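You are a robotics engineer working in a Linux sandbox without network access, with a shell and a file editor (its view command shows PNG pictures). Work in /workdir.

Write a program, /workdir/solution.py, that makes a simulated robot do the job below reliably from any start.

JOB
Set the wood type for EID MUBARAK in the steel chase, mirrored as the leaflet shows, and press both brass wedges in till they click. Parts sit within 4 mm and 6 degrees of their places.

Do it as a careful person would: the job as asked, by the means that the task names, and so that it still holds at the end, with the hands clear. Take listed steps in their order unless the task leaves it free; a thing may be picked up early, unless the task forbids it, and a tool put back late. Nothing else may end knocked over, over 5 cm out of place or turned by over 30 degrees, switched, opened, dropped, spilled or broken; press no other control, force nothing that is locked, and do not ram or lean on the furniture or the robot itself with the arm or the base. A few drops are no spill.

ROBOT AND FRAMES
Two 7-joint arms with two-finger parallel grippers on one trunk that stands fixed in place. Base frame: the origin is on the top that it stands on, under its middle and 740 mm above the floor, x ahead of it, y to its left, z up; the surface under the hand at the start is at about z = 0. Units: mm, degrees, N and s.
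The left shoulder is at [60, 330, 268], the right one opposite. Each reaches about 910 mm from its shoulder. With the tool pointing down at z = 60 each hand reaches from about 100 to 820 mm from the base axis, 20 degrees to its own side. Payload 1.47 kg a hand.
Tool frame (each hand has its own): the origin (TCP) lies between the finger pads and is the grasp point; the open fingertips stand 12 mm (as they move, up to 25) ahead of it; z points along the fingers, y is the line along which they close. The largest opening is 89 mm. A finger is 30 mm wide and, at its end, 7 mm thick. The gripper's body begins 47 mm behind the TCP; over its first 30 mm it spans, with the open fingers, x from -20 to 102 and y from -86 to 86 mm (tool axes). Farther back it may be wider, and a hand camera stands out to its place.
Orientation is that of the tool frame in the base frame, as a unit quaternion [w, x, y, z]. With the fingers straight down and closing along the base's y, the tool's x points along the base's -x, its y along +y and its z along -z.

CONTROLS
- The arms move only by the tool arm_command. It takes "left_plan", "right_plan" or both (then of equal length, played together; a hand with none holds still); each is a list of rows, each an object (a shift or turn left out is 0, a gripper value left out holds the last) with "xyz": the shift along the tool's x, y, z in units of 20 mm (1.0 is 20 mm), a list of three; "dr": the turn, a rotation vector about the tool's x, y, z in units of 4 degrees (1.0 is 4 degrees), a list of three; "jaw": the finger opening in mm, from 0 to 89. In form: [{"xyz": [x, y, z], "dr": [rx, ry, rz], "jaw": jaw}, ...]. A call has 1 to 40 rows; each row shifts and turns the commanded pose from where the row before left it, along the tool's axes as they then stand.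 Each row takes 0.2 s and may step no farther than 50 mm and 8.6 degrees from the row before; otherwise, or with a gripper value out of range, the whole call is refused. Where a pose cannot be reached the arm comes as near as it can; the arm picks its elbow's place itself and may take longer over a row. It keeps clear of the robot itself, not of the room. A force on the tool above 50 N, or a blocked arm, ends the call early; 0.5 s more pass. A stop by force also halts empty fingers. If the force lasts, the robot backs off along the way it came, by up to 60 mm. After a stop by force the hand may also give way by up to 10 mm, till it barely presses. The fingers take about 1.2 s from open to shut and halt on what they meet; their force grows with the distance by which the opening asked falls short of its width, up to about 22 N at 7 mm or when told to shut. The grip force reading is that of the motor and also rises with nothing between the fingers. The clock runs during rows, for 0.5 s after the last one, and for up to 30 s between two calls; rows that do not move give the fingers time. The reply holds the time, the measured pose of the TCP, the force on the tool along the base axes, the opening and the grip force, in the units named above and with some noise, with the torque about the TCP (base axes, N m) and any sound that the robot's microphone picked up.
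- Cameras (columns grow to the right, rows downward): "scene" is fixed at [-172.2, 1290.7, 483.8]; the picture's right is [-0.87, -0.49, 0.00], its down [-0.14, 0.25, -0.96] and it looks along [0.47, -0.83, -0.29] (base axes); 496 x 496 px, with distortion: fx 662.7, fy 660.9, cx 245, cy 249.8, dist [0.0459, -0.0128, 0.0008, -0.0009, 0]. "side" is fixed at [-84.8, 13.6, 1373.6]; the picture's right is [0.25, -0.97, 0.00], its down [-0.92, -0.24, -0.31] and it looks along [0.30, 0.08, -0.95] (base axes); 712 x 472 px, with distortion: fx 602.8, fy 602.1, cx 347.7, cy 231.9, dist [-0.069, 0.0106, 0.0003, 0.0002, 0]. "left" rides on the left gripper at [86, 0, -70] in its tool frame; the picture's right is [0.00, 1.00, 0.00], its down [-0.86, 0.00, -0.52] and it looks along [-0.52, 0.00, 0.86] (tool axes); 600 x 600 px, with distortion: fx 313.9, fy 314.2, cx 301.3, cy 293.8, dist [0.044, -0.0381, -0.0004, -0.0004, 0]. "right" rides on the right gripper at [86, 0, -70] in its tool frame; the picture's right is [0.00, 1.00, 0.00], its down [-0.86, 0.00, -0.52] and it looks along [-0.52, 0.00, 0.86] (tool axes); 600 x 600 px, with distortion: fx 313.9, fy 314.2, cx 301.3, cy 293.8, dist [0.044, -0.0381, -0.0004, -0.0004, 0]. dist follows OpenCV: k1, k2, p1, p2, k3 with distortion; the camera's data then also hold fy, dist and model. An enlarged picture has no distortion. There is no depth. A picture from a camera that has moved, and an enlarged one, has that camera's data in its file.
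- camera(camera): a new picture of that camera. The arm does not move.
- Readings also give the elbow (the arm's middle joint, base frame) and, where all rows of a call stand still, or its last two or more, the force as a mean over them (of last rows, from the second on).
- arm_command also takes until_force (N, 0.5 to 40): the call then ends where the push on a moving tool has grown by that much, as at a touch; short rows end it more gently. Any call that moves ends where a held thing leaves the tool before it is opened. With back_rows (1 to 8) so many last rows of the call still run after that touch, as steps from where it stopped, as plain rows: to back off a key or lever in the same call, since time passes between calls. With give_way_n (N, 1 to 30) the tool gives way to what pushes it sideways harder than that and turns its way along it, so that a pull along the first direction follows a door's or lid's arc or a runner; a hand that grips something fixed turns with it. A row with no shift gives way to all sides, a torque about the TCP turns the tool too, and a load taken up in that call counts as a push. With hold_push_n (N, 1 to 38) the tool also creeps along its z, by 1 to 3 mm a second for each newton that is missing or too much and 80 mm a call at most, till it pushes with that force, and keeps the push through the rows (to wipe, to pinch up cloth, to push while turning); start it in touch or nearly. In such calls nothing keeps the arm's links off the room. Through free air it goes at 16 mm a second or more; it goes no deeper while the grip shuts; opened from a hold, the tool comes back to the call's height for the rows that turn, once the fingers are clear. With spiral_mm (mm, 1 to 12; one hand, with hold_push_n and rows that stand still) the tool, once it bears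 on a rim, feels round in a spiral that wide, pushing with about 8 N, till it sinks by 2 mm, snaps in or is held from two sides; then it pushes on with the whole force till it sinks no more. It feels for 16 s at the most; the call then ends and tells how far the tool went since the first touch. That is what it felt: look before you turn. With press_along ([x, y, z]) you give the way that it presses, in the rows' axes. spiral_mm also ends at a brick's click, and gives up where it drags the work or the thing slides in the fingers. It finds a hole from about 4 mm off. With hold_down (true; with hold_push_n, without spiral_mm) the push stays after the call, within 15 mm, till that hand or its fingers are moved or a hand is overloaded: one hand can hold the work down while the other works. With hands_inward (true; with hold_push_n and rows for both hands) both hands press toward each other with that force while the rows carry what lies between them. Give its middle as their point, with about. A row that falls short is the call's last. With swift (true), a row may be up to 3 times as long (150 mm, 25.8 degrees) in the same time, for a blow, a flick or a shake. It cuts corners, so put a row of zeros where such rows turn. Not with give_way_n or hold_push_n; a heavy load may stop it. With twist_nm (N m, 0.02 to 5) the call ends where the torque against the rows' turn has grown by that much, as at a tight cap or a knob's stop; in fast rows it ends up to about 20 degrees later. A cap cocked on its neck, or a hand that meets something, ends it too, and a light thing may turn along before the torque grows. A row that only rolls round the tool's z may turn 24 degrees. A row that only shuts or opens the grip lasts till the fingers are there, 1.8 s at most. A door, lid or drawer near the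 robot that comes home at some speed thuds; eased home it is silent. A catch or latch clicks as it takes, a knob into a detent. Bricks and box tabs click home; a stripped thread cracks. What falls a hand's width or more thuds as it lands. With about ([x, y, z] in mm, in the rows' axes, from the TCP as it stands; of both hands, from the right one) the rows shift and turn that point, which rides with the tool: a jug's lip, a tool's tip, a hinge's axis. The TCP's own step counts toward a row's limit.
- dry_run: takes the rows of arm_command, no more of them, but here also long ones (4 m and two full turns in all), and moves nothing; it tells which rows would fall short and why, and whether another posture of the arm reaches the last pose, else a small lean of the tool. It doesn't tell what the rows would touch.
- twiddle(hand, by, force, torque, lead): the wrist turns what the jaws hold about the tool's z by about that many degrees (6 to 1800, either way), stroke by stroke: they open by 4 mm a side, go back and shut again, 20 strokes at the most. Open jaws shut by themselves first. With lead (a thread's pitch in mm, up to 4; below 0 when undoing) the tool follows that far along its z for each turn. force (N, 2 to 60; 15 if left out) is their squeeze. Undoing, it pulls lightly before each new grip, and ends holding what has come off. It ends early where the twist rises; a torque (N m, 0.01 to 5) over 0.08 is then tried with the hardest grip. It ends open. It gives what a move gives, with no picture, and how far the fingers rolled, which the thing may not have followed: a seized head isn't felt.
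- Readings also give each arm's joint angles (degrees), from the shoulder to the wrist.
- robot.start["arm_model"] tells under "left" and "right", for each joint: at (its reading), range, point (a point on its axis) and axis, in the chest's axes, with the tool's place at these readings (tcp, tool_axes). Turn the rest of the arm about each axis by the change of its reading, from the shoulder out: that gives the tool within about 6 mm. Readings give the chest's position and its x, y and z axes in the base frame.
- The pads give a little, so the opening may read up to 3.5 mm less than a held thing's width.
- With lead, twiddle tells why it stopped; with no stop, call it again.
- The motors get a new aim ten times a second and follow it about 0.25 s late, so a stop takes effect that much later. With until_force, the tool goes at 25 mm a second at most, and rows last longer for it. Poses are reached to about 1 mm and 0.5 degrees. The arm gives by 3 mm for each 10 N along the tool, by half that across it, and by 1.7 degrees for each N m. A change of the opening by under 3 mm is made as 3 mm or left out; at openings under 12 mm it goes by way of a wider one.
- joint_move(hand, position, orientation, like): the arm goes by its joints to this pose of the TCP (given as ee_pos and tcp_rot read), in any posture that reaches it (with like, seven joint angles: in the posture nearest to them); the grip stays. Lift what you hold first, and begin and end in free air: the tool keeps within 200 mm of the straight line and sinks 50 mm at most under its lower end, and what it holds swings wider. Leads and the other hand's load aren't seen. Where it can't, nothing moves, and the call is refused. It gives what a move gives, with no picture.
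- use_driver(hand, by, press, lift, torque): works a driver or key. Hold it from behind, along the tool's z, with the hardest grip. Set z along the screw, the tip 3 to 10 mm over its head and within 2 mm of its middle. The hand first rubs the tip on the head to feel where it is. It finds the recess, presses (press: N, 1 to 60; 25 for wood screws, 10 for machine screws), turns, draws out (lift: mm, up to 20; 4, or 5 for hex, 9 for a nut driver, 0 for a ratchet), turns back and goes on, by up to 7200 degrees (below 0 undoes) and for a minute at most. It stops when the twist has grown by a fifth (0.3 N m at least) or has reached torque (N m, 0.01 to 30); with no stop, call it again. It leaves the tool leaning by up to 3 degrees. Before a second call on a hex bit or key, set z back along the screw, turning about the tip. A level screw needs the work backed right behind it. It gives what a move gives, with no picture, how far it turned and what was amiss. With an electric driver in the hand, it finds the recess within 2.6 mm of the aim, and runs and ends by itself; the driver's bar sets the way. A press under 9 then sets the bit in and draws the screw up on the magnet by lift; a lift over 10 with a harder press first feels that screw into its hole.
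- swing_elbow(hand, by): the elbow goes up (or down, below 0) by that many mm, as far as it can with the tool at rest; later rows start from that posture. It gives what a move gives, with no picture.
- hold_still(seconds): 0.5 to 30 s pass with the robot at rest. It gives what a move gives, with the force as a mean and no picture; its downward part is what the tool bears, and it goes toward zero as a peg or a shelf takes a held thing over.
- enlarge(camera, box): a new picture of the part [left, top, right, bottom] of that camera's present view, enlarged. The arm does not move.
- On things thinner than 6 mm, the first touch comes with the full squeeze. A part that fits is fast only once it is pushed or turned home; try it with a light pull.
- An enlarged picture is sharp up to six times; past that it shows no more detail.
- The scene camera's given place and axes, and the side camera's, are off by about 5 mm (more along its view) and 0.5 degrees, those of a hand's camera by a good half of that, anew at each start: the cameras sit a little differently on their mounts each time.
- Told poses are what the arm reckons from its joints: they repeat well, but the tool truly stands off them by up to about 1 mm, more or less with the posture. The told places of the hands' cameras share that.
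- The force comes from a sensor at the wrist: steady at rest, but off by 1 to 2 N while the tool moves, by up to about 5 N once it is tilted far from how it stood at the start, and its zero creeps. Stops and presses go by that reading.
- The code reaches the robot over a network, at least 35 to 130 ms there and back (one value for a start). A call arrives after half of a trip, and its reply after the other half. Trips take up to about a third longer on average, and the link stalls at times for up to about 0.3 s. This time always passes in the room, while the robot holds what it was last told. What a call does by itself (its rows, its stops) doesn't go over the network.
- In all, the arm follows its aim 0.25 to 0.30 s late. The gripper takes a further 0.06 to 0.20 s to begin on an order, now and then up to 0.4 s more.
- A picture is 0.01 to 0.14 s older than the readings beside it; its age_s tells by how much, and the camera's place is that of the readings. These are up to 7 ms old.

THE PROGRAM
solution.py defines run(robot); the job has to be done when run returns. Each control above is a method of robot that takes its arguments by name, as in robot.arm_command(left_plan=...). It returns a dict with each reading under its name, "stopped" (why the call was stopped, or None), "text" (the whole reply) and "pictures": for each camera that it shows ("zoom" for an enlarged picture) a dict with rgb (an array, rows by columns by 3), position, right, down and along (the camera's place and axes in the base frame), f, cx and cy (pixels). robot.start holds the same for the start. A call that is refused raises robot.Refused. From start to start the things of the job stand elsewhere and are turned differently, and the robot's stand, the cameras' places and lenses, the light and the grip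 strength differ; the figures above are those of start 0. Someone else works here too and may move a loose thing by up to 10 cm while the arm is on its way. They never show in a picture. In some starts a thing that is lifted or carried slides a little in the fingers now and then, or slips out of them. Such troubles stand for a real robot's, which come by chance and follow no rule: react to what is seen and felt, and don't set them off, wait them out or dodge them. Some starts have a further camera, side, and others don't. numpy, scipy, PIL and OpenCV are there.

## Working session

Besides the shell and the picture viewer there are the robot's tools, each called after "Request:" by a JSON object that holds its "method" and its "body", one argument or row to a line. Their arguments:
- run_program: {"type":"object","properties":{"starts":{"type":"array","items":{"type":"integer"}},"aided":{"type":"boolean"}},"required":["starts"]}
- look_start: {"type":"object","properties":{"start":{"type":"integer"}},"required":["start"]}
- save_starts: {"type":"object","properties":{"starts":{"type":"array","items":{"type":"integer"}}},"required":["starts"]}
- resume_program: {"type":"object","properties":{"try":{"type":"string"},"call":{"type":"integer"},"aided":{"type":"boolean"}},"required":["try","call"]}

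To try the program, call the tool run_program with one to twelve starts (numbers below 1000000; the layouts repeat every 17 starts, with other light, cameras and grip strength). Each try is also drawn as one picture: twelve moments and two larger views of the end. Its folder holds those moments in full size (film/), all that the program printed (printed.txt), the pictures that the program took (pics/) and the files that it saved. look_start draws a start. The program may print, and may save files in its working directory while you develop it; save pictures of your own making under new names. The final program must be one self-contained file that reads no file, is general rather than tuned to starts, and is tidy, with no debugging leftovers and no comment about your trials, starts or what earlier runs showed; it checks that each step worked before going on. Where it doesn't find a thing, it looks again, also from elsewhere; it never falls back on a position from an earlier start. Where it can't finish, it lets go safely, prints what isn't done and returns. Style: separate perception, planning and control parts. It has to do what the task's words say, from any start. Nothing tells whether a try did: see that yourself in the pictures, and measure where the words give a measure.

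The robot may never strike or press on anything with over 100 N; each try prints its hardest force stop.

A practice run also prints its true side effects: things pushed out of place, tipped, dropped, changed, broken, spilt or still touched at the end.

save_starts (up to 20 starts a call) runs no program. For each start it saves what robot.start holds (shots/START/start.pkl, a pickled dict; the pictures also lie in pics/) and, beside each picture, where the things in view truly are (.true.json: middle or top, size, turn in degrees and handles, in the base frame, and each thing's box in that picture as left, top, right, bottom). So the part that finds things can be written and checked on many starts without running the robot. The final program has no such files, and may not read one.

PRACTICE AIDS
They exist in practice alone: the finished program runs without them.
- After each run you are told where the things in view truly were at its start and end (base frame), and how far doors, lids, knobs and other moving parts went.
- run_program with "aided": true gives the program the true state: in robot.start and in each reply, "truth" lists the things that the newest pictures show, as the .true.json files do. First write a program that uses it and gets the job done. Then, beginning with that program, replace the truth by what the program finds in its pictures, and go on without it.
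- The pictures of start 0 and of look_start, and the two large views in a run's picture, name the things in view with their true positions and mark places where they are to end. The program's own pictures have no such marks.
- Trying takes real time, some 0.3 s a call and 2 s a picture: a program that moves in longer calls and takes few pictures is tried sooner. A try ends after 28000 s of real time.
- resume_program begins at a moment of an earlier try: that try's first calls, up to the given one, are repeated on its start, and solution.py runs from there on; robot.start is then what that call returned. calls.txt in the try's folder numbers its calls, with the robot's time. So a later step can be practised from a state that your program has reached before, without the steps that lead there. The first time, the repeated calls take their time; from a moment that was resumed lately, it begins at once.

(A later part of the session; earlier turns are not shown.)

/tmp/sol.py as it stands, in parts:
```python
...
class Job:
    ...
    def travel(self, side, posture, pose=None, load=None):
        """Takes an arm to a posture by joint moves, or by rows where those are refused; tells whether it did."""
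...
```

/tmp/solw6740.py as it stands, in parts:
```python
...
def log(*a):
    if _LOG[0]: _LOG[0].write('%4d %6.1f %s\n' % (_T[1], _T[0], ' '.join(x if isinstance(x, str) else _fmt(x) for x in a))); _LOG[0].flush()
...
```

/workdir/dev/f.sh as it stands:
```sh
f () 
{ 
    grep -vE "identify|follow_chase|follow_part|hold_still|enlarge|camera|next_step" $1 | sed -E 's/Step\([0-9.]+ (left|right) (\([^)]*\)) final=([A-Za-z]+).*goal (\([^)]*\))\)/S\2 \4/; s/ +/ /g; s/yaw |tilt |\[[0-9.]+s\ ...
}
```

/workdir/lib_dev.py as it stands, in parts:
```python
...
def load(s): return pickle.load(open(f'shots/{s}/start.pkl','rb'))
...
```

```bash
cd /workdir; source dev/f.sh; f runs/023_start24/log.txt 35 70 220; cat src/20_arm.py
```

```text
 35 38.4 . joi left n=0 [539.5, 500.9, 283.0] o=88.8 F [-0.4, -0.4, -0.1] q [-41, 11, 18, 94, 9, 81, -116] 
 35 38.4 < travel left [-42.6, 11.1, 18.8, 94.7, 9.5, 80.7, -116.0] (537.8 502.9 283.0 -90.0 165.8) => True  
 38 42.7 . joi left n=0 [248.6, -1.0, 282.8] o=88.8 F [-0.8, 0.2, 0.4] q [-5, -21, 50, 119, 25, 86, -143] 
 38 42.7 < travel left [-9.3, -22.6, 53.5, 118.9, 27.1, 87.1, -144.0] (246.9 -1.8 283.0 180.0 165.8) => True  
 41 48.2 . joi left n=0 [274.1, -288.6, 282.7] o=88.8 F [-0.4, -0.6, -0.1] q [73, 25, -4, 78, 8, 63, -24] 
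 41 48.2 < travel left [73.2, 25.4, -5.1, 78.3, 8.2, 63.4, -24.0] (273.8 -289.1 283.0 -90.0 165.8) => True  
 43 49.4 < search arr(160, 230) fn 370 list8 => False  
 43 49.4 > find fn
 43 49.4 < find fn => True  
 43 49.4 < survey   
 43 49.4 > take_step crescent(156.7 -80.6 11.5 -58.7 0.0) S(1, 30, 1) (144.0 -128.0 15.5 -0.6 90.0)
 44 53.4 . joi left n=0 [146.2, -106.9, 207.6] o=88.8 F [-0.8, 1.4, 0.8] q [82, 12, -7, 103, 8, 84, 6] 
 45 54.8 . joi left n=0 [182.5, -122.4, 96.3] o=88.8 F [-0.8, 1.7, 0.9] q [82, 33, -13, 94, 12, 84, 6] 
 45 54.8 < travel left [84.5, 33.1, -15.9, 94.0, 13.7, 84.2, 5.0] (182.2 -122.6 96.7 -58.7 150.0) => True  
 49 57.9 . arm left n=1 jaw=47.0 [182.1, -122.4, 96.4] o=47.1 F [-0.5, 1.6, 0.7] q [82, 33, -13, 94, 12, 84, 6] 
 50 61.5 . arm left n=3 [161.8, -90.4, 34.5] o=47.1 F [-0.5, 1.7, 0.8] q [83, 32, -12, 106, 13, 72, 5] 
 51 62.9 . arm left n=1 jaw=24.0 [161.8, -90.4, 34.5] o=33.9 F [-0.7, 1.7, 1.0] q [83, 32, -12, 106, 13, 72, 5] 
 52 64.1 . arm left n=2 [161.7, -90.6, 83.7] o=33.9 F [-0.5, 1.7, 0.8] q [83, 27, -12, 105, 12, 78, 7] 
 52 64.1 < pick crescent(154.7 -79.4 60.5 -59.0 0.0) S(1, 30, 1) (144.0 -128.0 15.5 -0.6 90.0)   
 54 68.1 . arm left n=16 [161.7, -113.4, 72.7] o=33.9 F [-3.4, -1.2, 1.1] q [54, 19, 0, 135, 81, 61, -150] 
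 54 68.1 < carry left crescent(144.0 -128.0 59.5 147.7 90.0) (161.2 -112.9 72.7 -138.7 120.0) (161.2 -112.9 28.7 -138.7 120.0) => True  
 56 69.3 < follow_held pic crescent(144.8 -128.1 59.6 -150.6 89.8) (161.7 -112.9 72.2 -138.3 120.1) => True  
 57 73.0 . arm left n=14 [161.6, -112.9, 27.0] o=33.9 F [-3.8, -1.1, 2.6] q [54, 27, 1, 133, 84, 60, -156] 
 57 73.0 < lower crescent(144.0 -128.0 14.5 114.7 90.0) S(1, 30, 1) (144.0 -128.0 15.5 -0.6 90.0) (161.0 -112.9 28.0 -138.4 119.9) => True  
 57 73.0 < put crescent(144.0 -128.0 14.5 114.7 90.0) S(1, 30, 1) (144.0 -128.0 15.5 -0.6 90.0) => True  
 58 74.1 . arm left n=1 jaw=41.9 [161.6, -112.9, 26.9] o=42.0 F [-3.5, -1.4, 1.4] q [54, 27, 1, 133, 84, 60, -156] 
 59 75.4 . arm left n=3 [161.3, -111.9, 90.6] o=42.0 F [-3.5, -1.4, 1.3] q [53, 16, 1, 136, 79, 61, -148] 
 61 76.6 < take_step crescent(144.7 -128.0 15.7 84.4 90.5) S(1, 30, 1) (144.0 -128.0 15.5 -0.6 90.0)   
 61 76.6 > take_step crescent(144.7 -128.0 15.7 84.4 90.5) S(1, 120, 1) (144.0 -128.0 11.5 41.8 180.0)
 62 80.7 . joi left n=0 [462.9, 285.3, 206.0] o=42.0 F [-1.3, -1.3, -0.3] q [-14, -4, 1, 131, 40, 70, -144] 
 63 83.6 . joi left n=0 [121.6, 674.8, 325.3] o=42.0 F [-0.1, 0.2, -0.2] q [-76, -25, -3, 125, -2, 80, -138] 
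 63 83.6 < travel left [-80.0, -25.0, 0.0, 125.0, 0.0, 80.0, -140.0] => True  
 64 86.0 . joi right n=0 [-254.0, -611.6, 158.7] o=88.8 F [0.2, 0.4, -0.2] q [-92, -5, -34, 137, -39, 53, -77] 
 65 89.2 . joi right n=0 [-147.6, -95.8, 51.1] o=88.8 F [0.8, 0.0, 0.3] q [-115, 33, -103, 161, -116, -3, -8] 
 65 89.2 REFUSED joint_move it found no way there; nothing moved
 66 89.2 . dry right hand would fall short: row 9 (row 9: the arm would meet the robot's body; short by 19.0 mm and 4.0 degrees; another posture of the arm reaches the last pose)
 67 90.4 . joi right n=0 [-77.2, -87.0, 60.6] o=88.8 F [0.7, -0.1, 0.2] q [-117, 39, -114, 166, -118, -10, -9] 
 67 90.4 REFUSED joint_move it found no way there; nothing moved
 68 90.4 . dry right hand would fall short: row 8 (row 8: the arm would meet the robot's body; short by 22.0 mm and 5.0 degrees; another posture of the arm reaches the last pose)
 69 91.6 . joi right n=0 [-29.3, -93.5, 68.1] o=88.8 F [0.7, -0.2, 0.3] q [-120, 43, -120, 168, -127, -16, -1] 
 69 91.6 REFUSED joint_move it found no way there; nothing moved
 70 91.6 . dry right hand would fall short: row 7 (row 7: the arm would meet the robot's body; short by 23.0 mm and 5.0 degrees; another posture of the arm reaches the last pose)


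# ======================================================================================
# Planning
# ======================================================================================

# ---- The arms ----

FULL_OPENING = 88.8
FINGER_HALF_WIDTH = 15.0
# Balls (x, y, z, radius) round a gripper's body and camera in its tool frame, and round the mast.
BODY_BALLS = np.array([(0, -32, -66, 24), (0, 0, -66, 24), (0, 32, -66, 24), (0, -22, -100, 34), (0, 22, -100, 34),
                       (0, 0, -140, 44), (0, 0, -190, 44), (88, 0, -74, 20), (56, 0, -100, 14),
                       (-48, 0, -112, 22), (-48, 0, -135, 22)], float)
MAST_BALLS = np.array([(0, 0, 15, 52), (0, 0, 60, 48), (45, 0, 88, 38), (-70, 0, 88, 42)]
                      + [(5 - 0.36 * z, 0, 100 + z, 34) for z in range(0, 600, 40)] + [(-230, 0, 780, 150)], float)


def tip_reach(opening):
    """How far the fingertips stand ahead of the TCP."""
    return np.sqrt(55 ** 2 - ((opening - 18) / 2) ** 2) - 29.5


def finger_balls(opening):
    """Balls round the two fingers and their links; the tips are drawn by points."""
    face, tip, edge = opening / 2, tip_reach(opening), FINGER_HALF_WIDTH
    one = [(x, face + y, tip, 0) for x in np.linspace(-edge, edge, 9) for y in (0, 7)]
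    one += [(x, face + y, tip - z, 0) for x in (-edge, edge) for y in (0, 7) for z in (5, 10, 16, 24)]
    one += [(x, face + 10, tip - z, 4) for x in (-4, 4) for z in (12, 20, 28)]
    one += [(0, face + 10, tip - 42, 15), (0, face + 20, tip - 58, 14), (0, 56 + face / 3, -52, 16)]
    return np.vstack([one, np.array(one) * (1, -1, 1, 1)])


def hand_boxes(tool, opening):
    """Boxes round what of a hand hides things from its camera."""
    face, tip = opening / 2, tip_reach(opening)
    boxes = [Box(shift(0, 0, -100), np.array([23, 58, 54]))]
    for side in (-1, 1):
        boxes += [Box(shift(0, side * (face + 3.6), tip - 22), np.array([16, 4.1, 21])),
                  Box(shift(0, side * (face + 8), tip - 32), np.array([10, 5, 19])),
                  Box(shift(0, side * (face + 7), tip - 44) @ turn(X, side * 25) @ shift(z=-28), np.array([15, 10, 32]))]
    return [Box(tool @ box.pose, box.half) for box in boxes]


def placed_balls(poses, balls):
    """The balls as they stand at each of the poses."""
    centres = balls[:, :3] @ poses[..., :3, :3].swapaxes(-1, -2) + poses[..., None, :3, 3]
    return np.concatenate([centres, np.broadcast_to(balls[:, 3:], centres.shape[:-1] + (1,))], -1)


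def spin(axes, angles):
    return Rotation.from_rotvec(axes * np.asarray(angles)[..., None], degrees=True).as_matrix()


def turned(rotations, vectors):
    return (rotations @ vectors[..., None])[..., 0]


def swings_for(axis, a, b, product):
    """The two angles about an axis that give a this dot product with b; NaN where there are none."""
    fixed = dot(a, axis) * dot(b, axis)
    cosine = (product - fixed) / np.maximum(np.hypot(dot(a, b) - fixed, dot(axis, np.cross(a, b))), 1e-9)
    apart = np.degrees(np.arccos(np.where(np.abs(cosine) <= 1, cosine, np.nan)))
    return swing(axis, a, b) + np.stack([-apart, apart])


class Arm:
    """Kinematics of an arm whose first three axes meet at the shoulder, the fifth and sixth at the wrist.
    Postures are rows of seven joint angles."""

    def __init__(self, start, side):
        model = start["arm_model"][side]
        chest = pose_of(start["chest position"], np.transpose(start["chest axes"]))
        self.rest, self.limits = np.array(model["at"]), np.array(model["range"]).T
        self.points, self.axes = apply(chest, model["point"]), unit(model["axis"] @ chest[:3, :3].T)
        self.tool = chest @ pose_of(model["tcp"], Rotation.from_matrix(np.transpose(model["tool_axes"])).as_matrix())
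        self.shoulder, self.wrist = self.points[1], self.points[4]
        self.column = np.array([(*self.shoulder[:2], z, 50) for z in np.arange(30, self.shoulder[2], 30)]
                               + [(*self.shoulder[:2], -10, 68)])
        cross = np.cross(np.eye(3), self.axes[:, None])
        self.generators = np.zeros((7, 4, 4))
        self.generators[:, :3, :3], self.generators[:, :3, 3] = cross, -turned(cross, self.points)

    def joint_motions(self, changes):
        angles = np.radians(changes)[..., None, None]
        return np.eye(4) + np.sin(angles) * self.generators + (1 - np.cos(angles)) * (self.generators @ self.generators)

    def forward(self, postures):
        """The tool's pose, and a point on each joint's axis with that axis."""
        links = self.joint_motions(postures - self.rest)
        for k in range(1, 7):
            links[..., k, :, :] = links[..., k - 1, :, :] @ links[..., k, :, :]
        return (links[..., 6, :, :] @ self.tool, turned(links[..., :3, :3], self.points) + links[..., :3, 3],
                turned(links[..., :3, :3], self.axes))

    def balls(self, postures):
        """Balls round the links from the shoulder to the wrist."""
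        tool, points, axes = self.forward(postures)
        _, shoulder, upper, elbow, wrist, _, _ = np.moveaxis(points, -2, 0)
        _, lift, _, bend, roll, nod, _ = np.moveaxis(axes, -2, 0) * np.sign(self.axes[0, 2])
        forearm = wrist + roll * dot(elbow - wrist, roll)[..., None]
        chain = [(shoulder, 58), (shoulder + 75 * lift, 62), (0.6 * shoulder + 0.4 * upper + 50 * lift, 68),
                 (0.35 * shoulder + 0.65 * upper, 55), (upper - 40 * bend, 62), (elbow, 58), (elbow - 80 * bend, 60),
                 (0.85 * forearm + 0.15 * wrist - 35 * bend, 65), (0.55 * forearm + 0.45 * wrist, 50),
                 (0.28 * forearm + 0.72 * wrist - 55 * nod, 48), (wrist - 50 * nod, 50), (wrist + 5 * nod, 50),
                 (tool[..., :3, 3] - 255 * tool[..., :3, 2], 52)]
        return np.stack([np.concatenate([c, np.full(c.shape[:-1] + (1,), r)], -1) for c, r in chain], -2)

    def postures(self, pose, spare=8.0):
        """Postures all over the range that put the tool at the pose."""
        a, rest = self.axes, self.rest
        last = np.arange(-172.0, 173.0, 4.0) - rest[6]
        rigid = pose @ inverse(self.tool) @ self.joint_motions(np.outer(-last, np.eye(7)[6]))[:, 6]
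        reach = turned(rigid[:, :3, :3], self.wrist) + rigid[:, :3, 3] - self.shoulder
        lower, upper = self.wrist - self.points[3], self.points[3] - self.shoulder
        bend = swings_for(a[3], lower, upper, (dot(reach, reach) - lower @ lower - upper @ upper) / 2)[1]
        last, rigid, reach, bend = (v[np.isfinite(bend)] for v in (last, rigid[:, :3, :3], reach, bend))
        if not len(bend):
            return np.zeros((0, 7))
        elbow, way = spin(a[3], bend), unit(reach)
        folded = unit(turned(elbow, lower) + upper)
        aimed = spin(unit(folded + way), np.full(len(way), 180.0))
        swivels = swings_for(way, turned(aimed @ elbow, a[4]), turned(rigid, a[5]), a[4] @ a[5])
        which = np.nonzero(np.isfinite(swivels))[1]
        if not len(which):
            return np.zeros((0, 7))
        upper_arm = spin(way[which], swivels[np.isfinite(swivels)]) @ aimed[which]
        second = swings_for(a[1], a[2], a[0], turned(upper_arm, a[2]) @ a[0]).ravel()
        which, upper_arm, second = (v[np.isfinite(second)] for v in (np.tile(which, 2), np.vstack([upper_arm] * 2), second))
        first = swing(a[0], turned(spin(a[1], second), a[2]), turned(upper_arm, a[2]))
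        third = swing(a[2], a[1], turned((spin(a[0], first) @ spin(a[1], second)).swapaxes(1, 2) @ upper_arm, a[1]))
        hand = (upper_arm @ elbow[which]).swapaxes(1, 2) @ rigid[which]
        fifth = swing(a[4], a[5], turned(hand, a[5]))
        sixth = -swing(a[5], a[4], turned(hand.swapaxes(1, 2), a[4]))
        found = np.column_stack([first, second, third, bend[which], fifth, sixth, last[which]]) + rest
        middle = self.limits.mean(0)
        found = (found - middle + 180) % 360 - 180 + middle
        return found[self.spare(found) > spare]

    def spare(self, postures):
        """The angle that is left to the nearest joint limit."""
        return np.minimum(postures - self.limits[0], self.limits[1] - postures).min(-1)

    def discomfort(self, postures):
        """A cost, counted in seconds, for postures that are near a limit, stretched, folded, twisted or low."""
        near_limit = np.maximum(32 - np.minimum(postures - self.limits[0], self.limits[1] - postures), 0) / 12
        elbow_height = self.forward(postures)[1][..., 3, 2]
        return (np.sum(near_limit ** 2, -1) + (np.maximum(60 - postures[..., 3], 0) / 12) ** 2
                + (np.maximum(postures[..., 3] - 146, 0) / 9) ** 2 + (np.maximum(-postures[..., 5], 0) / 30) ** 2
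                + (postures[..., 2] / 70) ** 2 + (postures[..., 4] / 90) ** 2
                + (np.maximum(380 - elbow_height, 0) / 90) ** 2)

    def follow(self, postures, poses):
        """Takes each posture through the tool poses by the least joint motion.
        Gives the postures on the way, and for each whether it got through."""
        way, through = [], np.ones(len(postures), bool)
        for pose in poses:
            before = postures
            for _ in range(3):
                tool, points, axes = self.forward(postures)
                error = np.hstack([(pose[:3, 3] - tool[:, :3, 3]) / 300,
                                   np.radians(turn_vector(pose[:3, :3] @ tool[:, :3, :3].swapaxes(1, 2)))])
                effect = np.concatenate([np.cross(axes, tool[:, None, :3, 3] - points) / 300, axes], -1)
                damped = effect.swapaxes(1, 2) @ effect + 1e-4 * np.eye(6)
                postures = postures + np.degrees(effect @ np.linalg.solve(damped, error[..., None]))[..., 0]
            through &= ((np.abs(error).max(1) < 0.002) & (self.spare(postures) > 4)
                        & (np.abs(postures - before).max(1) < 22))
            way.append(postures)
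        return np.stack(way, 1), through
```

```bash
cd /workdir; cat > dev/qs.py <<'E'
import re,sys,glob,numpy as np
for f in sorted(sum([glob.glob('runs/%s_start*/log.txt'%r) for r in sys.argv[1:]],[])):
    T=open(f).read()
    Q=np.array([eval(m) for m in re.findall(r' q (\[[^\]]*\])',T)])
    P=np.array([eval(m) for m in re.findall(r'(\[[^\]]*\]) o=',T)])
    print(f[5:16],'min',Q.min(0)[1:6],'max',Q.max(0)[1:6],'n q4>160',(Q[:,3]>160).sum(),'refused',T.count('REFUSED'),'travelFalse',len(re.findall(r'< travel.*=> False',T)),'min r',np.hypot(P[:,0],P[:,1]).min().round())
E
python3 dev/qs.py 013 015 020 023
```

```text
013_start1/ min [-75 -84  50 -63  14] max [ 53  47 154  35 104] n q4>160 0 refused 0 travelFalse 0 min r 111.0
013_start10 min [ -68 -115   54  -76  -44] max [ 75 126 162 152  99] n q4>160 3 refused 4 travelFalse 3 min r 114.0
013_start12 min [-60 -44  51 -45  26] max [ 63  42 160  78 105] n q4>160 0 refused 0 travelFalse 0 min r 227.0
013_start4/ min [ -72 -123   68  -84   11] max [ 56  80 157  61 101] n q4>160 0 refused 0 travelFalse 0 min r 189.0
013_start6/ min [-71 -41  56 -62   1] max [ 68  84 166  76 100] n q4>160 28 refused 2 travelFalse 0 min r 117.0
013_start7/ min [-67 -40  66 -70  -2] max [ 67  71 164  79 106] n q4>160 5 refused 0 travelFalse 2 min r 155.0
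013_start8/ min [ -75  -72   48 -154  -79] max [ 67  92 159  47 105] n q4>160 0 refused 0 travelFalse 0 min r 304.0
013_start9/ min [ -56  -83   60 -131  -42] max [ 71  80 162  56 122] n q4>160 6 refused 5 travelFalse 0 min r 118.0
015_start11 min [-80 -95  44 -82  27] max [ 64 119 162  69 108] n q4>160 2 refused 0 travelFalse 1 min r 126.0
015_start13 min [-34 -71  61 -49 -50] max [ 60  85 167 148  91] n q4>160 25 refused 3 travelFalse 0 min r 209.0
015_start14 min [ -34 -101   37 -141   -1] max [ 66  55 164  91  94] n q4>160 10 refused 0 travelFalse 0 min r 161.0
015_start15 min [ -66 -116   82 -136  -42] max [ 76 124 171  76 112] n q4>160 19 refused 2 travelFalse 1 min r 146.0
015_start16 min [-57 -65  66 -55 -53] max [ 55 104 165 164  90] n q4>160 5 refused 4 travelFalse 0 min r 163.0
015_start4/ min [-65 -65  47 -42   7] max [ 67 116 163  75 117] n q4>160 3 refused 0 travelFalse 0 min r 169.0
015_start6/ min [-65 -53  55 -62   0] max [ 68 121 166  47  98] n q4>160 12 refused 2 travelFalse 0 min r 119.0
015_start8/ min [-65 -93  51 -41 -77] max [ 72  46 158 151 105] n q4>160 0 refused 0 travelFalse 0 min r 306.0
020_start17 min [ -66 -112   63 -153  -49] max [ 84  94 165 152 105] n q4>160 15 refused 13 travelFalse 7 min r 147.0
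020_start18 min [ -70  -89   51 -162  -76] max [ 76  94 165  54  96] n q4>160 5 refused 0 travelFalse 0 min r 115.0
020_start19 min [ -58  -81   43 -154  -70] max [ 67 142 162  92  97] n q4>160 2 refused 8 travelFalse 0 min r 127.0
020_start20 min [-39 -76  27 -64  14] max [ 73 103 161  52 103] n q4>160 2 refused 0 travelFalse 0 min r 150.0
020_start22 min [-78 -94  60 -63 -57] max [ 73 128 174 155 111] n q4>160 45 refused 7 travelFalse 4 min r 145.0
020_start24 min [-80 -59  66 -44  29] max [ 47  53 156  32  96] n q4>160 0 refused 7 travelFalse 0 min r 121.0
020_start26 min [ -47  -73   62 -127  -43] max [ 60  93 164 149  99] n q4>160 9 refused 4 travelFalse 2 min r 123.0
020_start27 min [ -64 -106   52  -69   11] max [ 64  84 157  77 102] n q4>160 0 refused 41 travelFalse 8 min r 139.0
020_start29 min [-60 -54  48 -46  24] max [ 63  62 163  83 105] n q4>160 3 refused 0 travelFalse 0 min r 271.0
020_start31 min [ -39 -102   41 -130  -11] max [ 66  91 165  91 104] n q4>160 19 refused 0 travelFalse 0 min r 163.0
023_start12 min [-66 -44  48 -95  33] max [ 66  80 154  80 112] n q4>160 0 refused 0 travelFalse 1 min r 182.0
023_start24 min [ -81 -149   54 -163  -62] max [ 82 149 172 159 105] n q4>160 8 refused 13 travelFalse 6 min r 89.0
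023_start26 min [ -83 -107   80 -132  -43] max [ 69 104 170 157 118] n q4>160 11 refused 3 travelFalse 0 min r 129.0
023_start3/ min [-65 -28  61 -66  18] max [ 71 130 160 106 116] n q4>160 0 refused 0 travelFalse 3 min r 143.0
```

```bash
cd /workdir; source dev/f.sh; grep -n -B3 "REFUSED" runs/020_start27/log.txt | sed -E 's/Step\([0-9.]+ (left|right) (\([^)]*\)) final=([A-Za-z]+).*goal (\([^)]*\))\)/S\2 \4/; s/ +/ /g; s/yaw |tilt |\[[0-9.]+s\]|=> None//g' | cut -c1-170 | head -90
```

```text
75- 19 15.8 . enlarge {'camera': 'left', 'box': [268, 247, 412, 391]}
76- 19 15.8 < follow_chase pic => True  (352.8 -1.8 -0.8 -87.9 0.3)
77- 19 15.8 < identify pic False [234.0, 46.0, 26.0] => U(234.6 46.4 11.4 -98.2 0.0)  
78: 19 15.8 REFUSED joint_move it found no way there; nothing moved
--
95- 31 38.6 . camera {'camera': 'right'}
96- 31 38.6 < follow_chase pic => False  
97- 32 40.9 . joi right n=0 [541.4, -246.9, 318.4] o=88.8 F [0.0, 0.2, 0.1] q [4, 5, 3, 95, 4, 84, -115] 
98: 32 40.9 REFUSED joint_move it found no way there; nothing moved
99- 33 43.0 . joi right n=0 [541.6, -104.5, 307.1] o=88.8 F [0.1, 0.2, 0.2] q [24, 10, -2, 92, 7, 78, -93] 
100: 33 43.0 REFUSED joint_move it found no way there; nothing moved
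101- 34 43.0 . dry right hand would fall short: row 14 (row 14: the arm would meet the other arm; short by 4.0 mm and 0.0 degrees; no clear posture reaches the last pose 
102- 35 44.7 . joi right n=0 [457.8, 111.9, 289.9] o=88.8 F [0.1, 0.3, -0.1] q [53, 18, -9, 86, 10, 70, -60] 
103: 35 44.7 REFUSED joint_move it found no way there; nothing moved
104- 36 44.7 . dry right hand would fall short: row 7 (row 7: the arm would meet the other arm; short by 4.0 mm and 0.0 degrees; no clear posture reaches the last pose fr
105- 37 45.9 . joi right n=0 [420.4, 160.6, 286.2] o=88.8 F [0.0, 0.6, 0.1] q [61, 20, -12, 84, 12, 68, -52] 
106: 37 45.9 REFUSED joint_move it found no way there; nothing moved
107- 38 45.9 . dry right hand would fall short: row 5 (row 5: the arm would meet the other arm; short by 4.0 mm and 0.0 degrees; no clear posture reaches the last pose fr
108- 39 47.1 . joi right n=0 [352.2, 229.3, 281.2] o=88.8 F [0.1, 0.4, 0.5] q [70, 23, -13, 82, 12, 66, -39] 
109: 39 47.1 REFUSED joint_move it found no way there; nothing moved
110- 40 47.1 . dry right hand would fall short: row 3 (row 3: the arm would meet the other arm; short by 4.0 mm and 0.0 degrees; no clear posture reaches the last pose fr
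111- 41 49.2 . joi right n=0 [241.5, 184.9, 325.8] o=88.8 F [0.3, 0.1, 0.0] q [76, 7, -8, 95, 9, 71, -33] 
112: 41 49.2 REFUSED joint_move it found no way there; nothing moved
113- 42 49.2 . dry right hand would fall short: row 4 (row 4: the arm would meet the other arm; short by 10.0 mm and 1.0 degrees; no clear posture reaches the last pose f
114- 43 50.4 . joi right n=0 [258.3, 237.8, 302.4] o=88.8 F [0.4, 0.1, -0.1] q [75, 17, -8, 87, 10, 68, -29] 
115: 43 50.4 REFUSED joint_move it found no way there; nothing moved
116- 44 50.4 . dry right hand would fall short: row 3 (row 3: the arm would meet the other arm; short by 8.0 mm and 1.0 degrees; no clear posture reaches the last pose fr
117- 45 51.8 . joi right n=0 [266.3, 336.9, 451.0] o=88.8 F [1.1, 0.7, 0.7] q [89, 22, -28, 69, 30, 58, -32] 
118: 45 51.8 REFUSED joint_move it found no way there; nothing moved
119- 46 51.8 . dry right hand would fall short: row 6 (row 6: the arm would meet the other arm; short by 9.0 mm and 1.0 degrees; no clear posture reaches the last pose fr
120- 47 53.2 . joi right n=0 [270.5, 288.7, 367.5] o=88.8 F [0.4, 0.3, 0.6] q [84, 29, -23, 61, 17, 79, -26] 
121: 47 53.2 REFUSED joint_move it found no way there; nothing moved
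122- 48 53.2 . dry right hand would fall short: row 4 (row 4: the arm would meet the other arm; short by 7.0 mm and 0.0 degrees; no clear posture reaches the last pose fr
123- 49 54.3 . joi right n=0 [272.3, 291.3, 323.7] o=88.8 F [0.3, 0.3, 0.2] q [85, 28, -22, 70, 17, 72, -28] 
124: 49 54.3 REFUSED joint_move it found no way there; nothing moved
125- 50 54.3 . dry right hand would fall short: row 2 (row 2: the arm would meet the other arm; short by 7.0 mm and 0.0 degrees; no clear posture reaches the last pose fr
126- 50 54.3 < travel right [84.7, 26.1, -20.0, 79.7, 15.8, 63.1, -28.0] (270.3 288.1 276.8 90.0 165.8) => False  
127: 50 54.3 REFUSED joint_move it found no way there; nothing moved
128- 51 54.3 . dry right hand would fall short: row 7 (row 7: the arm would meet the other arm; short by 3.0 mm and 0.0 degrees; no clear posture reaches the last pose fr
129- 52 55.9 . joi right n=0 [277.3, 288.3, 293.4] o=88.8 F [0.5, 0.3, 0.4] q [74, 26, -8, 75, 9, 66, -24] 
130: 52 55.9 REFUSED joint_move it found no way there; nothing moved
131- 53 55.9 . dry right hand would fall short: row 4 (row 4: the arm would meet the other arm; short by 3.0 mm and 0.0 degrees; no clear posture reaches the last pose fr
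132- 54 57.2 . joi right n=0 [269.8, 287.9, 367.4] o=88.8 F [0.3, 0.5, 0.2] q [64, 28, 9, 61, 0, 78, -19] 
133: 54 57.2 REFUSED joint_move it found no way there; nothing moved
134- 55 57.2 . dry right hand would fall short: row 4 (row 4: the arm would meet the other arm; short by 7.0 mm and 0.0 degrees; no clear posture reaches the last pose fr
135- 56 58.5 . joi right n=0 [271.0, 291.5, 322.8] o=88.8 F [0.4, 0.1, 0.4] q [63, 26, 9, 71, 0, 70, -19] 
136: 56 58.5 REFUSED joint_move it found no way there; nothing moved
137- 57 58.5 . dry right hand would fall short: row 2 (row 2: the arm would meet the other arm; short by 7.0 mm and 0.0 degrees; no clear posture reaches the last pose fr
138- 58 60.0 . joi right n=0 [258.9, 188.9, 357.3] o=88.8 F [0.1, 0.1, 0.2] q [60, 9, 9, 88, 0, 75, -19] 
139: 58 60.0 REFUSED joint_move it found no way there; nothing moved
140- 59 60.0 . dry right hand would fall short: row 4 (row 4: the arm would meet the other arm; short by 8.0 mm and 0.0 degrees; no clear posture reaches the last pose fr
141- 60 61.1 . joi right n=0 [266.1, 241.3, 319.8] o=88.8 F [0.2, 0.3, 0.5] q [61, 17, 10, 83, 0, 69, -19] 
142: 60 61.1 REFUSED joint_move it found no way there; nothing moved
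143- 61 61.1 . dry right hand would fall short: row 2 (row 2: the arm would meet the other arm; short by 8.0 mm and 0.0 degrees; no clear posture reaches the last pose fr
144- 62 62.5 . joi right n=0 [270.3, 328.0, 418.0] o=88.8 F [0.2, 1.0, 0.3] q [67, 25, 11, 64, -13, 65, -22] 
145: 62 62.5 REFUSED joint_move it found no way there; nothing moved
146- 63 62.5 . dry right hand would fall short: row 4 (row 4: the arm would meet the other arm; short by 14.0 mm and 2.0 degrees; no clear posture reaches the last pose f
147- 64 64.8 . joi right n=0 [267.4, 358.1, 480.6] o=88.8 F [0.9, 0.6, 0.9] q [70, 24, 1, 61, 10, 55, -24] 
148: 64 64.8 REFUSED joint_move it found no way there; nothing moved
149- 65 64.8 . dry right hand would fall short: row 8 (row 8: the arm would meet the other arm; short by 11.0 mm and 1.0 degrees; no clear posture reaches the last pose f
150- 66 66.7 . joi right n=0 [272.9, 332.8, 375.2] o=88.8 F [0.7, 0.4, 0.6] q [66, 25, 6, 70, 5, 59, -22] 
151: 66 66.7 REFUSED joint_move it found no way there; nothing moved
152- 67 66.7 . dry right hand would fall short: row 4 (row 4: the arm would meet the other arm; short by 9.0 mm and 1.0 degrees; no clear posture reaches the last pose fr
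153- 68 68.2 . joi right n=0 [461.6, 126.6, 766.2] o=88.8 F [0.8, 1.7, 1.3] q [53, 1, -8, 68, 26, 37, -22] 
154: 68 68.2 REFUSED joint_move it found no way there; nothing moved
155- 69 68.2 . dry right hand would fall short: row 15 (row 15: the arm would meet the other arm; short by 4.0 mm and 1.0 degrees; no clear posture reaches the last pose 
156- 69 68.2 < travel right [63.3, 25.1, 8.4, 80.0, 1.3, 61.7, -20.0] (270.3 288.1 276.8 90.0 165.8) => False  
157: 69 68.2 REFUSED joint_move it found no way there; nothing moved
158- 70 68.2 . dry right hand would fall short: row 18 (row 18: the arm would meet the other arm; short by 5.0 mm and 1.0 degrees; no clear posture reaches the last pose 
159- 71 69.7 . joi right n=0 [432.4, 220.2, 629.0] o=88.8 F [0.9, 1.3, 1.5] q [56, 8, -4, 70, 18, 44, -21] 
160: 71 69.7 REFUSED joint_move it found no way there; nothing moved
161- 72 69.7 . dry right hand would fall short: row 14 (row 14: the arm would meet the other arm; short by 4.0 mm and 1.0 degrees; no clear posture reaches the last pose 
162- 73 71.6 . joi right n=0 [398.5, 265.0, 526.2] o=88.8 F [0.9, 0.9, 1.1] q [53, 14, 6, 73, 10, 49, -19] 
163: 73 71.6 REFUSED joint_move it found no way there; nothing moved
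164- 74 71.6 . dry right hand would fall short: row 10 (row 10: the arm would meet the other arm; short by 4.0 mm and 1.0 degrees; no clear posture reaches the last pose 
165- 75 72.9 . joi right n=0 [336.6, 292.7, 384.4] o=88.8 F [0.7, 0.5, 0.4] q [48, 21, 21, 76, -2, 56, -15] 
166: 75 72.9 REFUSED joint_move it found no way there; nothing moved
167- 76 72.9 . dry right hand would fall short: row 4 (row 4: the arm would meet the other arm; short by 4.0 mm and 1.0 degrees; no clear posture reaches the last pose fr
168- 77 75.0 . joi right n=0 [313.8, 163.9, 312.6] o=88.8 F [0.2, 0.5, 0.5] q [47, 10, 19, 94, -8, 70, -13] 
169: 77 75.0 REFUSED joint_move it found no way there; nothing moved
170- 78 75.0 . dry right hand would fall short: row 4 (row 4: the arm would meet the other arm; short by 7.0 mm and 1.0 degrees; no clear posture reaches the last pose fr
171- 79 76.2 . joi right n=0 [293.2, 229.8, 291.4] o=88.8 F [0.3, 0.4, 0.2] q [46, 20, 27, 86, -10, 67, -12] 
172: 79 76.2 REFUSED joint_move it found no way there; nothing moved
173- 80 76.2 . dry right hand would fall short: row 2 (row 2: the arm would meet the other arm; short by 6.0 mm and 1.0 degrees; no clear posture reaches the last pose fr
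174- 81 77.5 . joi right n=0 [311.5, 320.0, 400.5] o=88.8 F [0.5, 0.7, 0.5] q [50, 27, 31, 66, -25, 63, -16] 
175: 81 77.5 REFUSED joint_move it found no way there; nothing moved
176- 82 77.5 . dry right hand would fall short: row 4 (row 4: the arm would meet the other arm; short by 7.0 mm and 1.0 degrees; no clear posture reaches the last pose fr
177- 83 79.0 . joi right n=0 [270.3, 287.8, 367.6] o=88.8 F [0.2, 0.0, 0.6] q [49, 30, 33, 61, -13, 79, -12] 
178: 83 79.0 REFUSED joint_move it found no way there; nothing moved
179- 84 79.0 . dry right hand would fall short: row 4 (row 4: the arm would meet the other arm; short by 7.0 mm and 0.0 degrees; no clear posture reaches the last pose fr
```

```bash
cd /workdir; cat dev/data.py | head -50; python3 - <<'E'
import pickle,zlib
f=open('runs/020_start27/rec.pkl','rb');n=0;seen=0
while True:
    try: name,k,r=pickle.loads(zlib.decompress(pickle.load(f)))
    except EOFError: break
    if name=='dry_run' and any('short' in x for x in r):
        seen+=1
        if seen in (1,2): print({a:b for a,b in r.items() if a!='pictures'})
E
grep -h "dry " runs/0{13,15,20,23}*/log.txt | sed -E 's/.*degrees; //' | cut -c1-90 | sed -E 's/[0-9.-]+/N/g' | sort | uniq -c | sort -rn | head
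```

```text
import sys; sys.path.insert(0,'/workdir/dev')
from common import *; from rec import *
def tool_of(r,side): return pose_of(r[side+'_ee_pos'],Rotation.from_quat(np.roll(r[side+'_tcp_rot'],-1)).as_matrix())
def pictures(run):
    S=shots(f'runs/{run}/rec.pkl'); mounts={}; out=[]
    for n,side,shot,r in S:
        T=tool_of(r,side)
        if side not in mounts:
            told=inverse(T)@Picture.told_pose(shot); f=fit([Picture(shot,told)],finger_rims(),np.eye(4),(4,4,4,.02,.02,.02),6.0); mounts[side]=shift(*-f.pose[:3,3])@told
        P=Picture(shot,T@mounts[side],hand_boxes(T,r[side+'_opening'])); P.n,P.side,P.tool,P.run,P.open,P.zoom=n,side,T,run,r[side+'_opening'],'dist' not in shot; P.rgb=shot['rgb']; out.append(P)
    return out
def crop(P,pose,items,r=35,sz=200):
    c=P.project(pose[:3,3]); h=r/P.pixel_size(pose[:3,3]); k=sz/(2*h)
    A=np.array([[k,0,sz/2-k*c[0]],[0,k,sz/2-k*c[1]]]); im=cv2.warpAffine(np.clip(P.rgb*1.3,0,255).astype(np.uint8),A,(sz,sz),flags=cv2.INTER_CUBIC)
    for shape,ps,col in items:
        p,_,_=shape.edges(apply(inverse(ps),P.eye)); p=apply(ps,p); p=p[P.sees(p)]
        for u in P.project(p)@A[:,:2].T+A[:,2]: cv2.circle(im,(int(u[0]*16),int(u[1]*16)),10,col,-1,cv2.LINE_AA,4)
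    return im
def fl(P):
    Q=copy.copy(P); Q.rgb=P.rgb.astype(np.float32); return Q
RUNS=[('011_start0',0,['crescent']),('011_start5',5,['crescent','E','I'])]
{'stopped': None, 'text': 'right hand would fall short: row 14 (row 14: the arm would meet the other arm; short by 4.0 mm and 0.0 degrees; no clear posture reaches the last pose from here; it does with the tool turned by [0.0, 15.0, 4.0] degrees about the base axes)', 'right hand would fall short': 'row 14 (row 14: the arm would meet the other arm; short by 4.0 mm and 0.0 degrees; no clear posture reaches the last pose from here; it does with the tool turned by [0.0, 15.0, 4.0] degrees about the base axes)'}
{'stopped': None, 'text': 'right hand would fall short: row 7 (row 7: the arm would meet the other arm; short by 4.0 mm and 0.0 degrees; no clear posture reaches the last pose from here; it does with the tool turned by [0.0, 15.0, 4.0] degrees about the base axes)', 'right hand would fall short': 'row 7 (row 7: the arm would meet the other arm; short by 4.0 mm and 0.0 degrees; no clear posture reaches the last pose from here; it does with the tool turned by [0.0, 15.0, 4.0] degrees about the base axes)'}
     46 no clear posture reaches the last pose from here; it does with the tool turned by [N, N
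     12 another posture of the arm reaches the last pose)
      1 no clear posture reaches the last pose from here)
```

```bash
cd /workdir; source dev/f.sh; f runs/023_start26/log.txt 160 225 180 | grep -v misfit; grep -E "identify.*=> [A-Za-z]+\(" runs/023_start26/log.txt | cut -c1-150
```

```text
 163 231.9 . arm left n=1 jaw=47.0 [428.8, 117.9, 109.9] o=46.8 F [0.4, 0.0, -0.2] q [11, 2, 19, 136, -1, 42, -22] 
 164 235.4 . arm left n=3 [428.3, 117.4, 37.4] o=46.8 F [0.6, 0.1, 0.1] q [12, 13, 17, 138, -8, 30, -17] 
 165 236.8 . arm left n=1 jaw=24.0 [428.3, 117.4, 37.5] o=34.0 F [0.1, 0.1, 0.2] q [12, 13, 17, 138, -8, 30, -17] 
 166 237.8 . arm left n=2 [428.2, 117.6, 86.9] o=34.0 F [0.6, 0.0, 0.1] q [11, 5, 19, 137, -3, 38, -20] 
 166 237.8 < pick E(424.1 123.6 60.5 127.5 0.0) S(1, 0, 0) (353.9 65.9 16.0 -87.5 0.3)   
 168 242.4 . arm left n=19 [353.1, 77.6, 86.6] o=34.0 F [0.2, -0.2, -0.1] q [19, -2, 22, 145, 1, 37, 132] 
 168 242.4 < carry left E(353.7 69.4 60.0 -87.5 0.3) (353.4 77.5 86.4 92.5 179.7) (353.4 77.5 42.4 92.5 179.7) => True  
 170 243.6 < follow_held pic E(353.6 70.7 61.6 -87.2 1.2) (353.3 77.4 86.9 92.3 180.0) => True  
 171 247.1 . arm left n=13 [353.3, 76.5, 50.3] o=34.0 F [-0.2, 0.2, -0.1] q [19, 4, 21, 146, -2, 29, 134]  in row 13 (left hand): the force on the tool changed by as much as was as
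 172 250.1 . arm left n=12 [352.9, 76.1, 42.8] o=34.0 F [-0.4, 0.5, 2.6] q [19, 6, 21, 147, -3, 27, 135] 
 172 250.1 < work_in S(1, 0, 0) (353.9 65.9 16.0 -87.5 0.3) 41.30 1.00   
 173 251.7 . arm left n=5 [353.0, 73.8, 42.4] o=34.0 F [-0.5, 3.5, 3.7] q [20, 6, 21, 146, -4, 28, 136] 
 173 251.7 < lower E(353.7 64.8 17.1 -87.2 0.2) S(1, 0, 0) (353.9 65.9 16.0 -87.5 0.3) (353.5 76.5 41.3 92.3 179.0) => True  
 173 251.7 < put E(353.7 64.8 17.1 -87.2 0.2) S(1, 0, 0) (353.9 65.9 16.0 -87.5 0.3) => True  
 174 253.1 . arm left n=1 jaw=42.0 [353.0, 73.9, 42.4] o=42.0 F [0.3, -0.3, -0.1] q [20, 6, 21, 146, -4, 28, 136] 
 175 254.3 . arm left n=3 [353.4, 71.5, 106.2] o=42.0 F [0.5, -0.2, 0.2] q [19, -4, 22, 144, 4, 39, 130] 
 177 255.5 < take_step E(352.9 66.5 17.4 -87.5 0.1) S(1, 0, 0) (353.9 65.9 16.0 -87.5 0.3)   
 177 255.5 < fill slot:E   
 177 255.5 > take_step I(258.4 -52.1 34.2 90.2 0.0) S(1, 30, 1) (448.0 112.0 6.5 -89.5 90.0)
 178 259.1 . joi left n=0 [258.5, 7.0, 113.9] o=42.0 F [0.7, 0.2, -1.3] q [-6, -31, 62, 158, 83, 42, 80] 
 178 259.1 < travel left [-8.0, -32.8, 63.4, 157.7, 84.1, 44.1, 79.5] (258.3 6.6 114.0 90.2 150.0) => True  
 182 261.6 . arm left n=1 jaw=47.0 [258.6, 6.8, 114.1] o=46.8 F [0.7, 0.1, -1.4] q [-6, -31, 62, 158, 83, 42, 80] 
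 183 265.0 . arm left n=3 [258.9, -29.7, 51.9] o=46.8 F [0.4, 0.4, -1.1] q [-41, -18, 104, 150, 98, 29, 66] 
 184 266.4 . arm left n=1 jaw=24.0 [258.8, -29.5, 51.8] o=24.0 F [0.7, 0.3, -1.3] q [-41, -18, 104, 150, 98, 29, 66] 
 185 267.9 . arm left n=1 jaw=47.0 [258.8, -29.5, 51.8] o=46.8 F [0.7, 0.2, -1.2] q [-41, -18, 104, 150, 98, 29, 66] 
 186 269.1 . arm left n=3 [258.3, 7.0, 113.7] o=47.2 F [0.7, 0.5, -1.6] q [-4, -29, 60, 158, 82, 40, 80] 
 186 269.1 < pick I(258.4 -52.1 34.2 90.2 0.0) S(1, 30, 1) (448.0 112.0 6.5 -89.5 90.0) => missed  
 186 269.1 < take_step I(258.4 -52.1 34.2 90.2 0.0) S(1, 30, 1) (448.0 112.0 6.5 -89.5 90.0) => missed  
 186 269.1 > take_step I(258.4 -52.1 34.2 90.2 0.0) S(1, 30, 1) (448.0 96.0 6.5 -89.5 90.0)
 187 272.3 . joi left n=0 [450.7, 316.2, 236.5] o=46.8 F [0.7, 0.7, -0.4] q [-40, -27, 29, 142, 41, 60, 81] 
 188 274.7 . joi left n=0 [121.4, 675.4, 326.2] o=46.8 F [0.5, -0.2, -0.1] q [-78, -25, -2, 125, -1, 80, 81] 
 188 274.7 < travel left [-80.0, -25.0, 0.0, 125.0, 0.0, 80.0, 80.0] => True  
 189 276.1 . joi right n=0 [414.4, -539.8, 268.7] o=88.8 F [0.5, -0.5, 0.3] q [-52, -17, 22, 128, 2, 64, -98] 
 190 278.6 . joi right n=0 [257.4, 7.6, 113.9] o=88.8 F [1.5, -1.4, 0.4] q [33, 19, 36, 116, -21, 79, -10] 
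 190 278.6 < travel right [33.0, 18.8, 35.8, 116.3, -21.1, 78.7, -10.2] (258.3 6.6 114.0 90.2 150.0) => True  
 194 281.7 . arm right n=1 jaw=47.0 [257.7, 7.2, 113.9] o=47.2 F [1.6, -1.3, 0.2] q [33, 19, 36, 116, -21, 79, -10] 
 195 285.2 . arm right n=3 [257.9, -29.8, 51.4] o=47.2 F [1.2, -1.3, 0.1] q [31, 21, 34, 126, -25, 68, -8] 
 196 286.6 . arm right n=1 jaw=24.0 [257.9, -29.7, 51.5] o=24.0 F [1.3, -1.3, 0.3] q [31, 21, 34, 126, -25, 68, -8] 
 197 288.0 . arm right n=1 jaw=47.0 [257.9, -29.7, 51.4] o=47.2 F [1.4, -1.4, 0.1] q [31, 21, 34, 126, -25, 68, -8] 
 198 289.2 . arm right n=3 [257.6, 6.8, 113.9] o=47.2 F [1.5, -1.3, 0.0] q [33, 19, 36, 116, -21, 79, -10] 
 198 289.2 < pick I(258.4 -52.1 34.2 90.2 0.0) S(1, 30, 1) (448.0 96.0 6.5 -89.5 90.0) => missed  
 198 289.2 < take_step I(258.4 -52.1 34.2 90.2 0.0) S(1, 30, 1) (448.0 96.0 6.5 -89.5 90.0) => missed  
 198 289.2 > take_step I(258.4 -52.1 34.2 90.2 0.0) S(1, 60, 0) (448.0 112.0 6.5 -89.5 90.0)
 199 291.5 . joi right n=0 [284.7, -7.6, 182.8] o=47.2 F [1.0, -1.2, 0.3] q [49, 10, 11, 112, -9, 86, 28] 
 200 294.6 . joi right n=0 [258.3, 35.9, 78.3] o=47.2 F [2.9, -2.4, -0.4] q [101, 58, -42, 80, 6, 107, 145] 
 200 294.6 < travel right [101.4, 58.8, -43.3, 80.2, 6.9, 106.9, 144.0] (258.2 36.1 78.3 -89.8 120.0) => True  
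 202 295.8 < forget I(258.4 -52.1 34.2 90.2 0.0)   
 202 295.8 < pick I(258.4 -52.1 34.2 90.2 0.0) S(1, 60, 0) (448.0 112.0 6.5 -89.5 90.0) => elsewhere  
 202 295.8 < take_step I(258.4 -52.1 34.2 90.2 0.0) S(1, 60, 0) (448.0 112.0 6.5 -89.5 90.0) => elsewhere  
 202 295.8 > fill slot:I
 202 295.8 > take_step I(270.3 -43.9 17.3 74.5 22.3) S(1, 0, 0) (448.0 96.0 11.5 76.6 0.0)
 203 300.4 . joi right n=0 [296.8, -66.7, 111.5] o=47.2 F [-1.3, 0.2, 0.1] q [78, -12, -41, 150, 21, 43, 125] 
 203 300.4 < travel right [82.6, -13.3, -45.6, 150.1, 19.2, 42.3, 126.7] (297.0 -66.8 111.6 -105.5 157.7) => True  
 205 301.6 < forget I(270.3 -43.9 17.3 74.5 22.3)   
 205 301.6 < pick I(270.3 -43.9 17.3 74.5 22.3) S(1, 0, 0) (448.0 96.0 11.5 76.6 0.0) => elsewhere  
 205 301.6 < take_step I(270.3 -43.9 17.3 74.5 22.3) S(1, 0, 0) (448.0 96.0 11.5 76.6 0.0) => elsewhere  
 205 301.6 > take_step I(204.0 24.2 11.5 43.9 0.0) S(1, 0, 1) (351.8 86.4 15.4 -87.7 0.2)
 206 305.5 . joi right n=0 [196.6, 16.9, 109.5] o=47.2 F [0.1, -0.2, 0.3] q [77, -7, -9, 147, -2, 41, 26] 
 206 305.5 < travel right [73.8, -7.3, -5.4, 146.5, -1.0, 40.8, 25.4] (196.8 17.2 109.9 43.9 180.0) => True  
 210 310.5 . arm right n=3 [198.5, 13.8, 38.1] o=47.2 F [0.1, -0.4, 0.4] q [76, 4, -8, 150, 2, 27, 23] 
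 211 311.9 . arm right n=1 jaw=24.0 [198.6, 13.8, 38.3] o=34.0 F [0.1, -0.5, 0.9] q [76, 4, -8, 150, 2, 27, 23] 
 212 313.1 . arm right n=2 [198.3, 14.2, 87.7] o=34.0 F [-0.1, -0.6, -0.1] q [76, -4, -8, 148, -1, 36, 25] 
 212 313.1 < pick I(205.4 20.8 60.5 43.7 0.0) S(1, 0, 1) (351.8 86.4 15.4 -87.7 0.2)   
 214 317.3 . arm right n=17 [352.1, 100.2, 85.2] o=34.0 F [-0.1, -0.1, 0.2] q [72, 21, -17, 116, 9, 45, 137] 
 214 317.3 < carry right I(351.6 89.9 59.4 -87.7 0.2) (351.3 100.0 85.8 -87.7 179.8) (351.3 100.0 41.8 -87.7 179.8) => True  
 216 318.4 < follow_held pic I(352.0 90.0 58.6 -88.4 1.4) (351.9 100.1 85.2 -87.9 179.7) => True  
 217 321.9 . arm right n=13 [351.1, 97.7, 43.6] o=34.0 F [0.4, -0.2, 0.2] q [71, 25, -15, 118, 12, 37, 135] 
 217 321.9 < work_in S(1, 0, 1) (351.8 86.4 15.4 -87.7 0.2) 42.63 1.00   
 218 323.5 . arm right n=5 [351.5, 93.5, 44.0] o=34.0 F [0.1, 1.1, 0.5] q [70, 24, -16, 119, 12, 37, 134] 
 218 323.5 < lower I(351.4 83.9 16.8 -87.8 0.2) S(1, 0, 1) (351.8 86.4 15.4 -87.7 0.2) (350.8 97.9 42.6 -87.3 178.7) => True  
 218 323.5 < put I(351.4 83.9 16.8 -87.8 0.2) S(1, 0, 1) (351.8 86.4 15.4 -87.7 0.2) => True  
 219 324.7 . arm right n=1 jaw=42.0 [351.5, 93.1, 43.6] o=42.0 F [0.1, -0.4, 0.3] q [70, 24, -16, 119, 12, 37, 134] 
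 220 325.9 . arm right n=3 [350.8, 93.1, 107.1] o=42.0 F [-0.2, -0.5, 0.1] q [72, 17, -17, 118, 8, 45, 137] 
 222 327.1 < take_step I(351.6 84.6 16.9 -87.7 0.2) S(1, 0, 1) (351.8 86.4 15.4 -87.7 0.2)   
 222 327.1 < fill slot:I   
 222 327.1 > take_step D(303.6 301.2 19.6 -170.3 0.0) S(1, 330, 0) (176.0 32.0 13.0 91.9 90.0)
 223 330.5 . joi right n=0 [459.9, -125.8, 243.1] o=42.0 F [-0.2, 0.0, 0.2] q [41, -5, -16, 120, 3, 65, 138] 
 224 333.7 . joi right n=0 [120.2, -675.1, 326.2] o=42.0 F [0.0, -0.4, 0.0] q [-81, -25, 1, 125, 0, 80, 137] 
 224 333.7 < travel right [-80.0, -25.0, 0.0, 125.0, 0.0, 80.0, 137.1] => True  
 225 336.8 . joi left n=0 [354.4, 309.4, 103.1] o=46.8 F [0.4, -1.1, -1.5] q [-22, 3, 23, 136, 4, 71, 8] 
 225 336.8 < travel left [-16.7, 2.5, 16.9, 135.9, 4.6, 71.4, 7.6] (354.7 310.0 103.3 9.7 150.0) => True  
   1    0.0   < identify pic True [487.9, 314.7, 11.0] => wedge(487.7 314.2 10.9 yaw 5.3 tilt 85.9) [0.6s] 
   2    0.0   < identify pic False [440.0, 130.0, 26.0] => E(441.9 129.1 11.6 yaw 133.3 tilt 0.0) [0.1s] 
   3    0.0   < identify pic False [380.0, 434.0, 26.0] => star(380.9 435.5 11.5 yaw 66.2 tilt 0.0) [0.1s] 
   4    0.0   < identify pic False [304.0, 302.0, 26.0] => D(303.6 301.2 19.6 yaw -170.3 tilt 0.0) [0.1s] 
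   7    0.0   < identify pic False [458.0, -260.0, 26.0] => M(458.4 -261.7 11.5 yaw 63.3 tilt 0.0) [0.1s] 
  14   13.6     < identify pic True [279.9, -72.5, 11.0] => wedge(274.8 -70.9 15.2 yaw -155.7 tilt 90.0) [0.7s] 
  14   13.6     < identify pic False [266.0, -56.0, 26.0] => I(258.4 -52.1 34.2 yaw 90.2 tilt 0.0) [0.1s] 
  15   13.6     < identify pic False [136.0, 116.0, 26.0] => A(137.2 116.3 11.5 yaw 47.1 tilt 0.0) [0.1s] 
  15   13.6     < identify pic False [202.0, 148.0, 26.0] => R(204.9 148.8 11.5 yaw -155.1 tilt 0.0) [0.1s] 
  16   13.6     < identify pic False [154.0, 42.0, 26.0] => crescent(155.4 42.6 11.4 yaw -95.7 tilt 0.0) [0.1s] 
  16   13.6     < identify pic False [206.0, 22.0, 26.0] => I(206.2 22.4 11.5 yaw 43.7 tilt 0.0) [0.1s] 
  17   13.6     < identify pic False [166.0, 278.0, 26.0] => U(165.9 281.4 11.5 yaw 155.6 tilt 0.0) [0.1s] 
  18   13.6     < identify pic False [112.0, -168.0, 26.0] => B(112.7 -170.6 11.5 yaw -91.0 tilt 0.0) [0.1s] 
  20   13.6     < identify pic False [274.0, -150.0, 26.0] => A(272.3 -147.9 19.5 yaw -103.7 tilt 0.0) [0.1s] 
  27   27.6     < identify pic False [190.0, 442.0, 26.0] => K(188.3 441.8 11.5 yaw -166.6 tilt 0.0) [0.1s] 
  33   40.8       < identify pic False [152.0, 38.0, 26.0] => crescent(153.9 40.7 11.5 yaw -95.2 tilt 0.0) [0.1s] 
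 158  227.4     < identify pic False [426.0, 122.0, 26.0] => E(424.1 123.7 11.5 yaw 127.6 tilt 0.0) [0.1s] 
 202  295.8     < identify pic False [282.0, -52.0, 26.0] => I(270.3 -43.9 15.6 yaw 74.5 tilt 22.3) [0.1s] 
```

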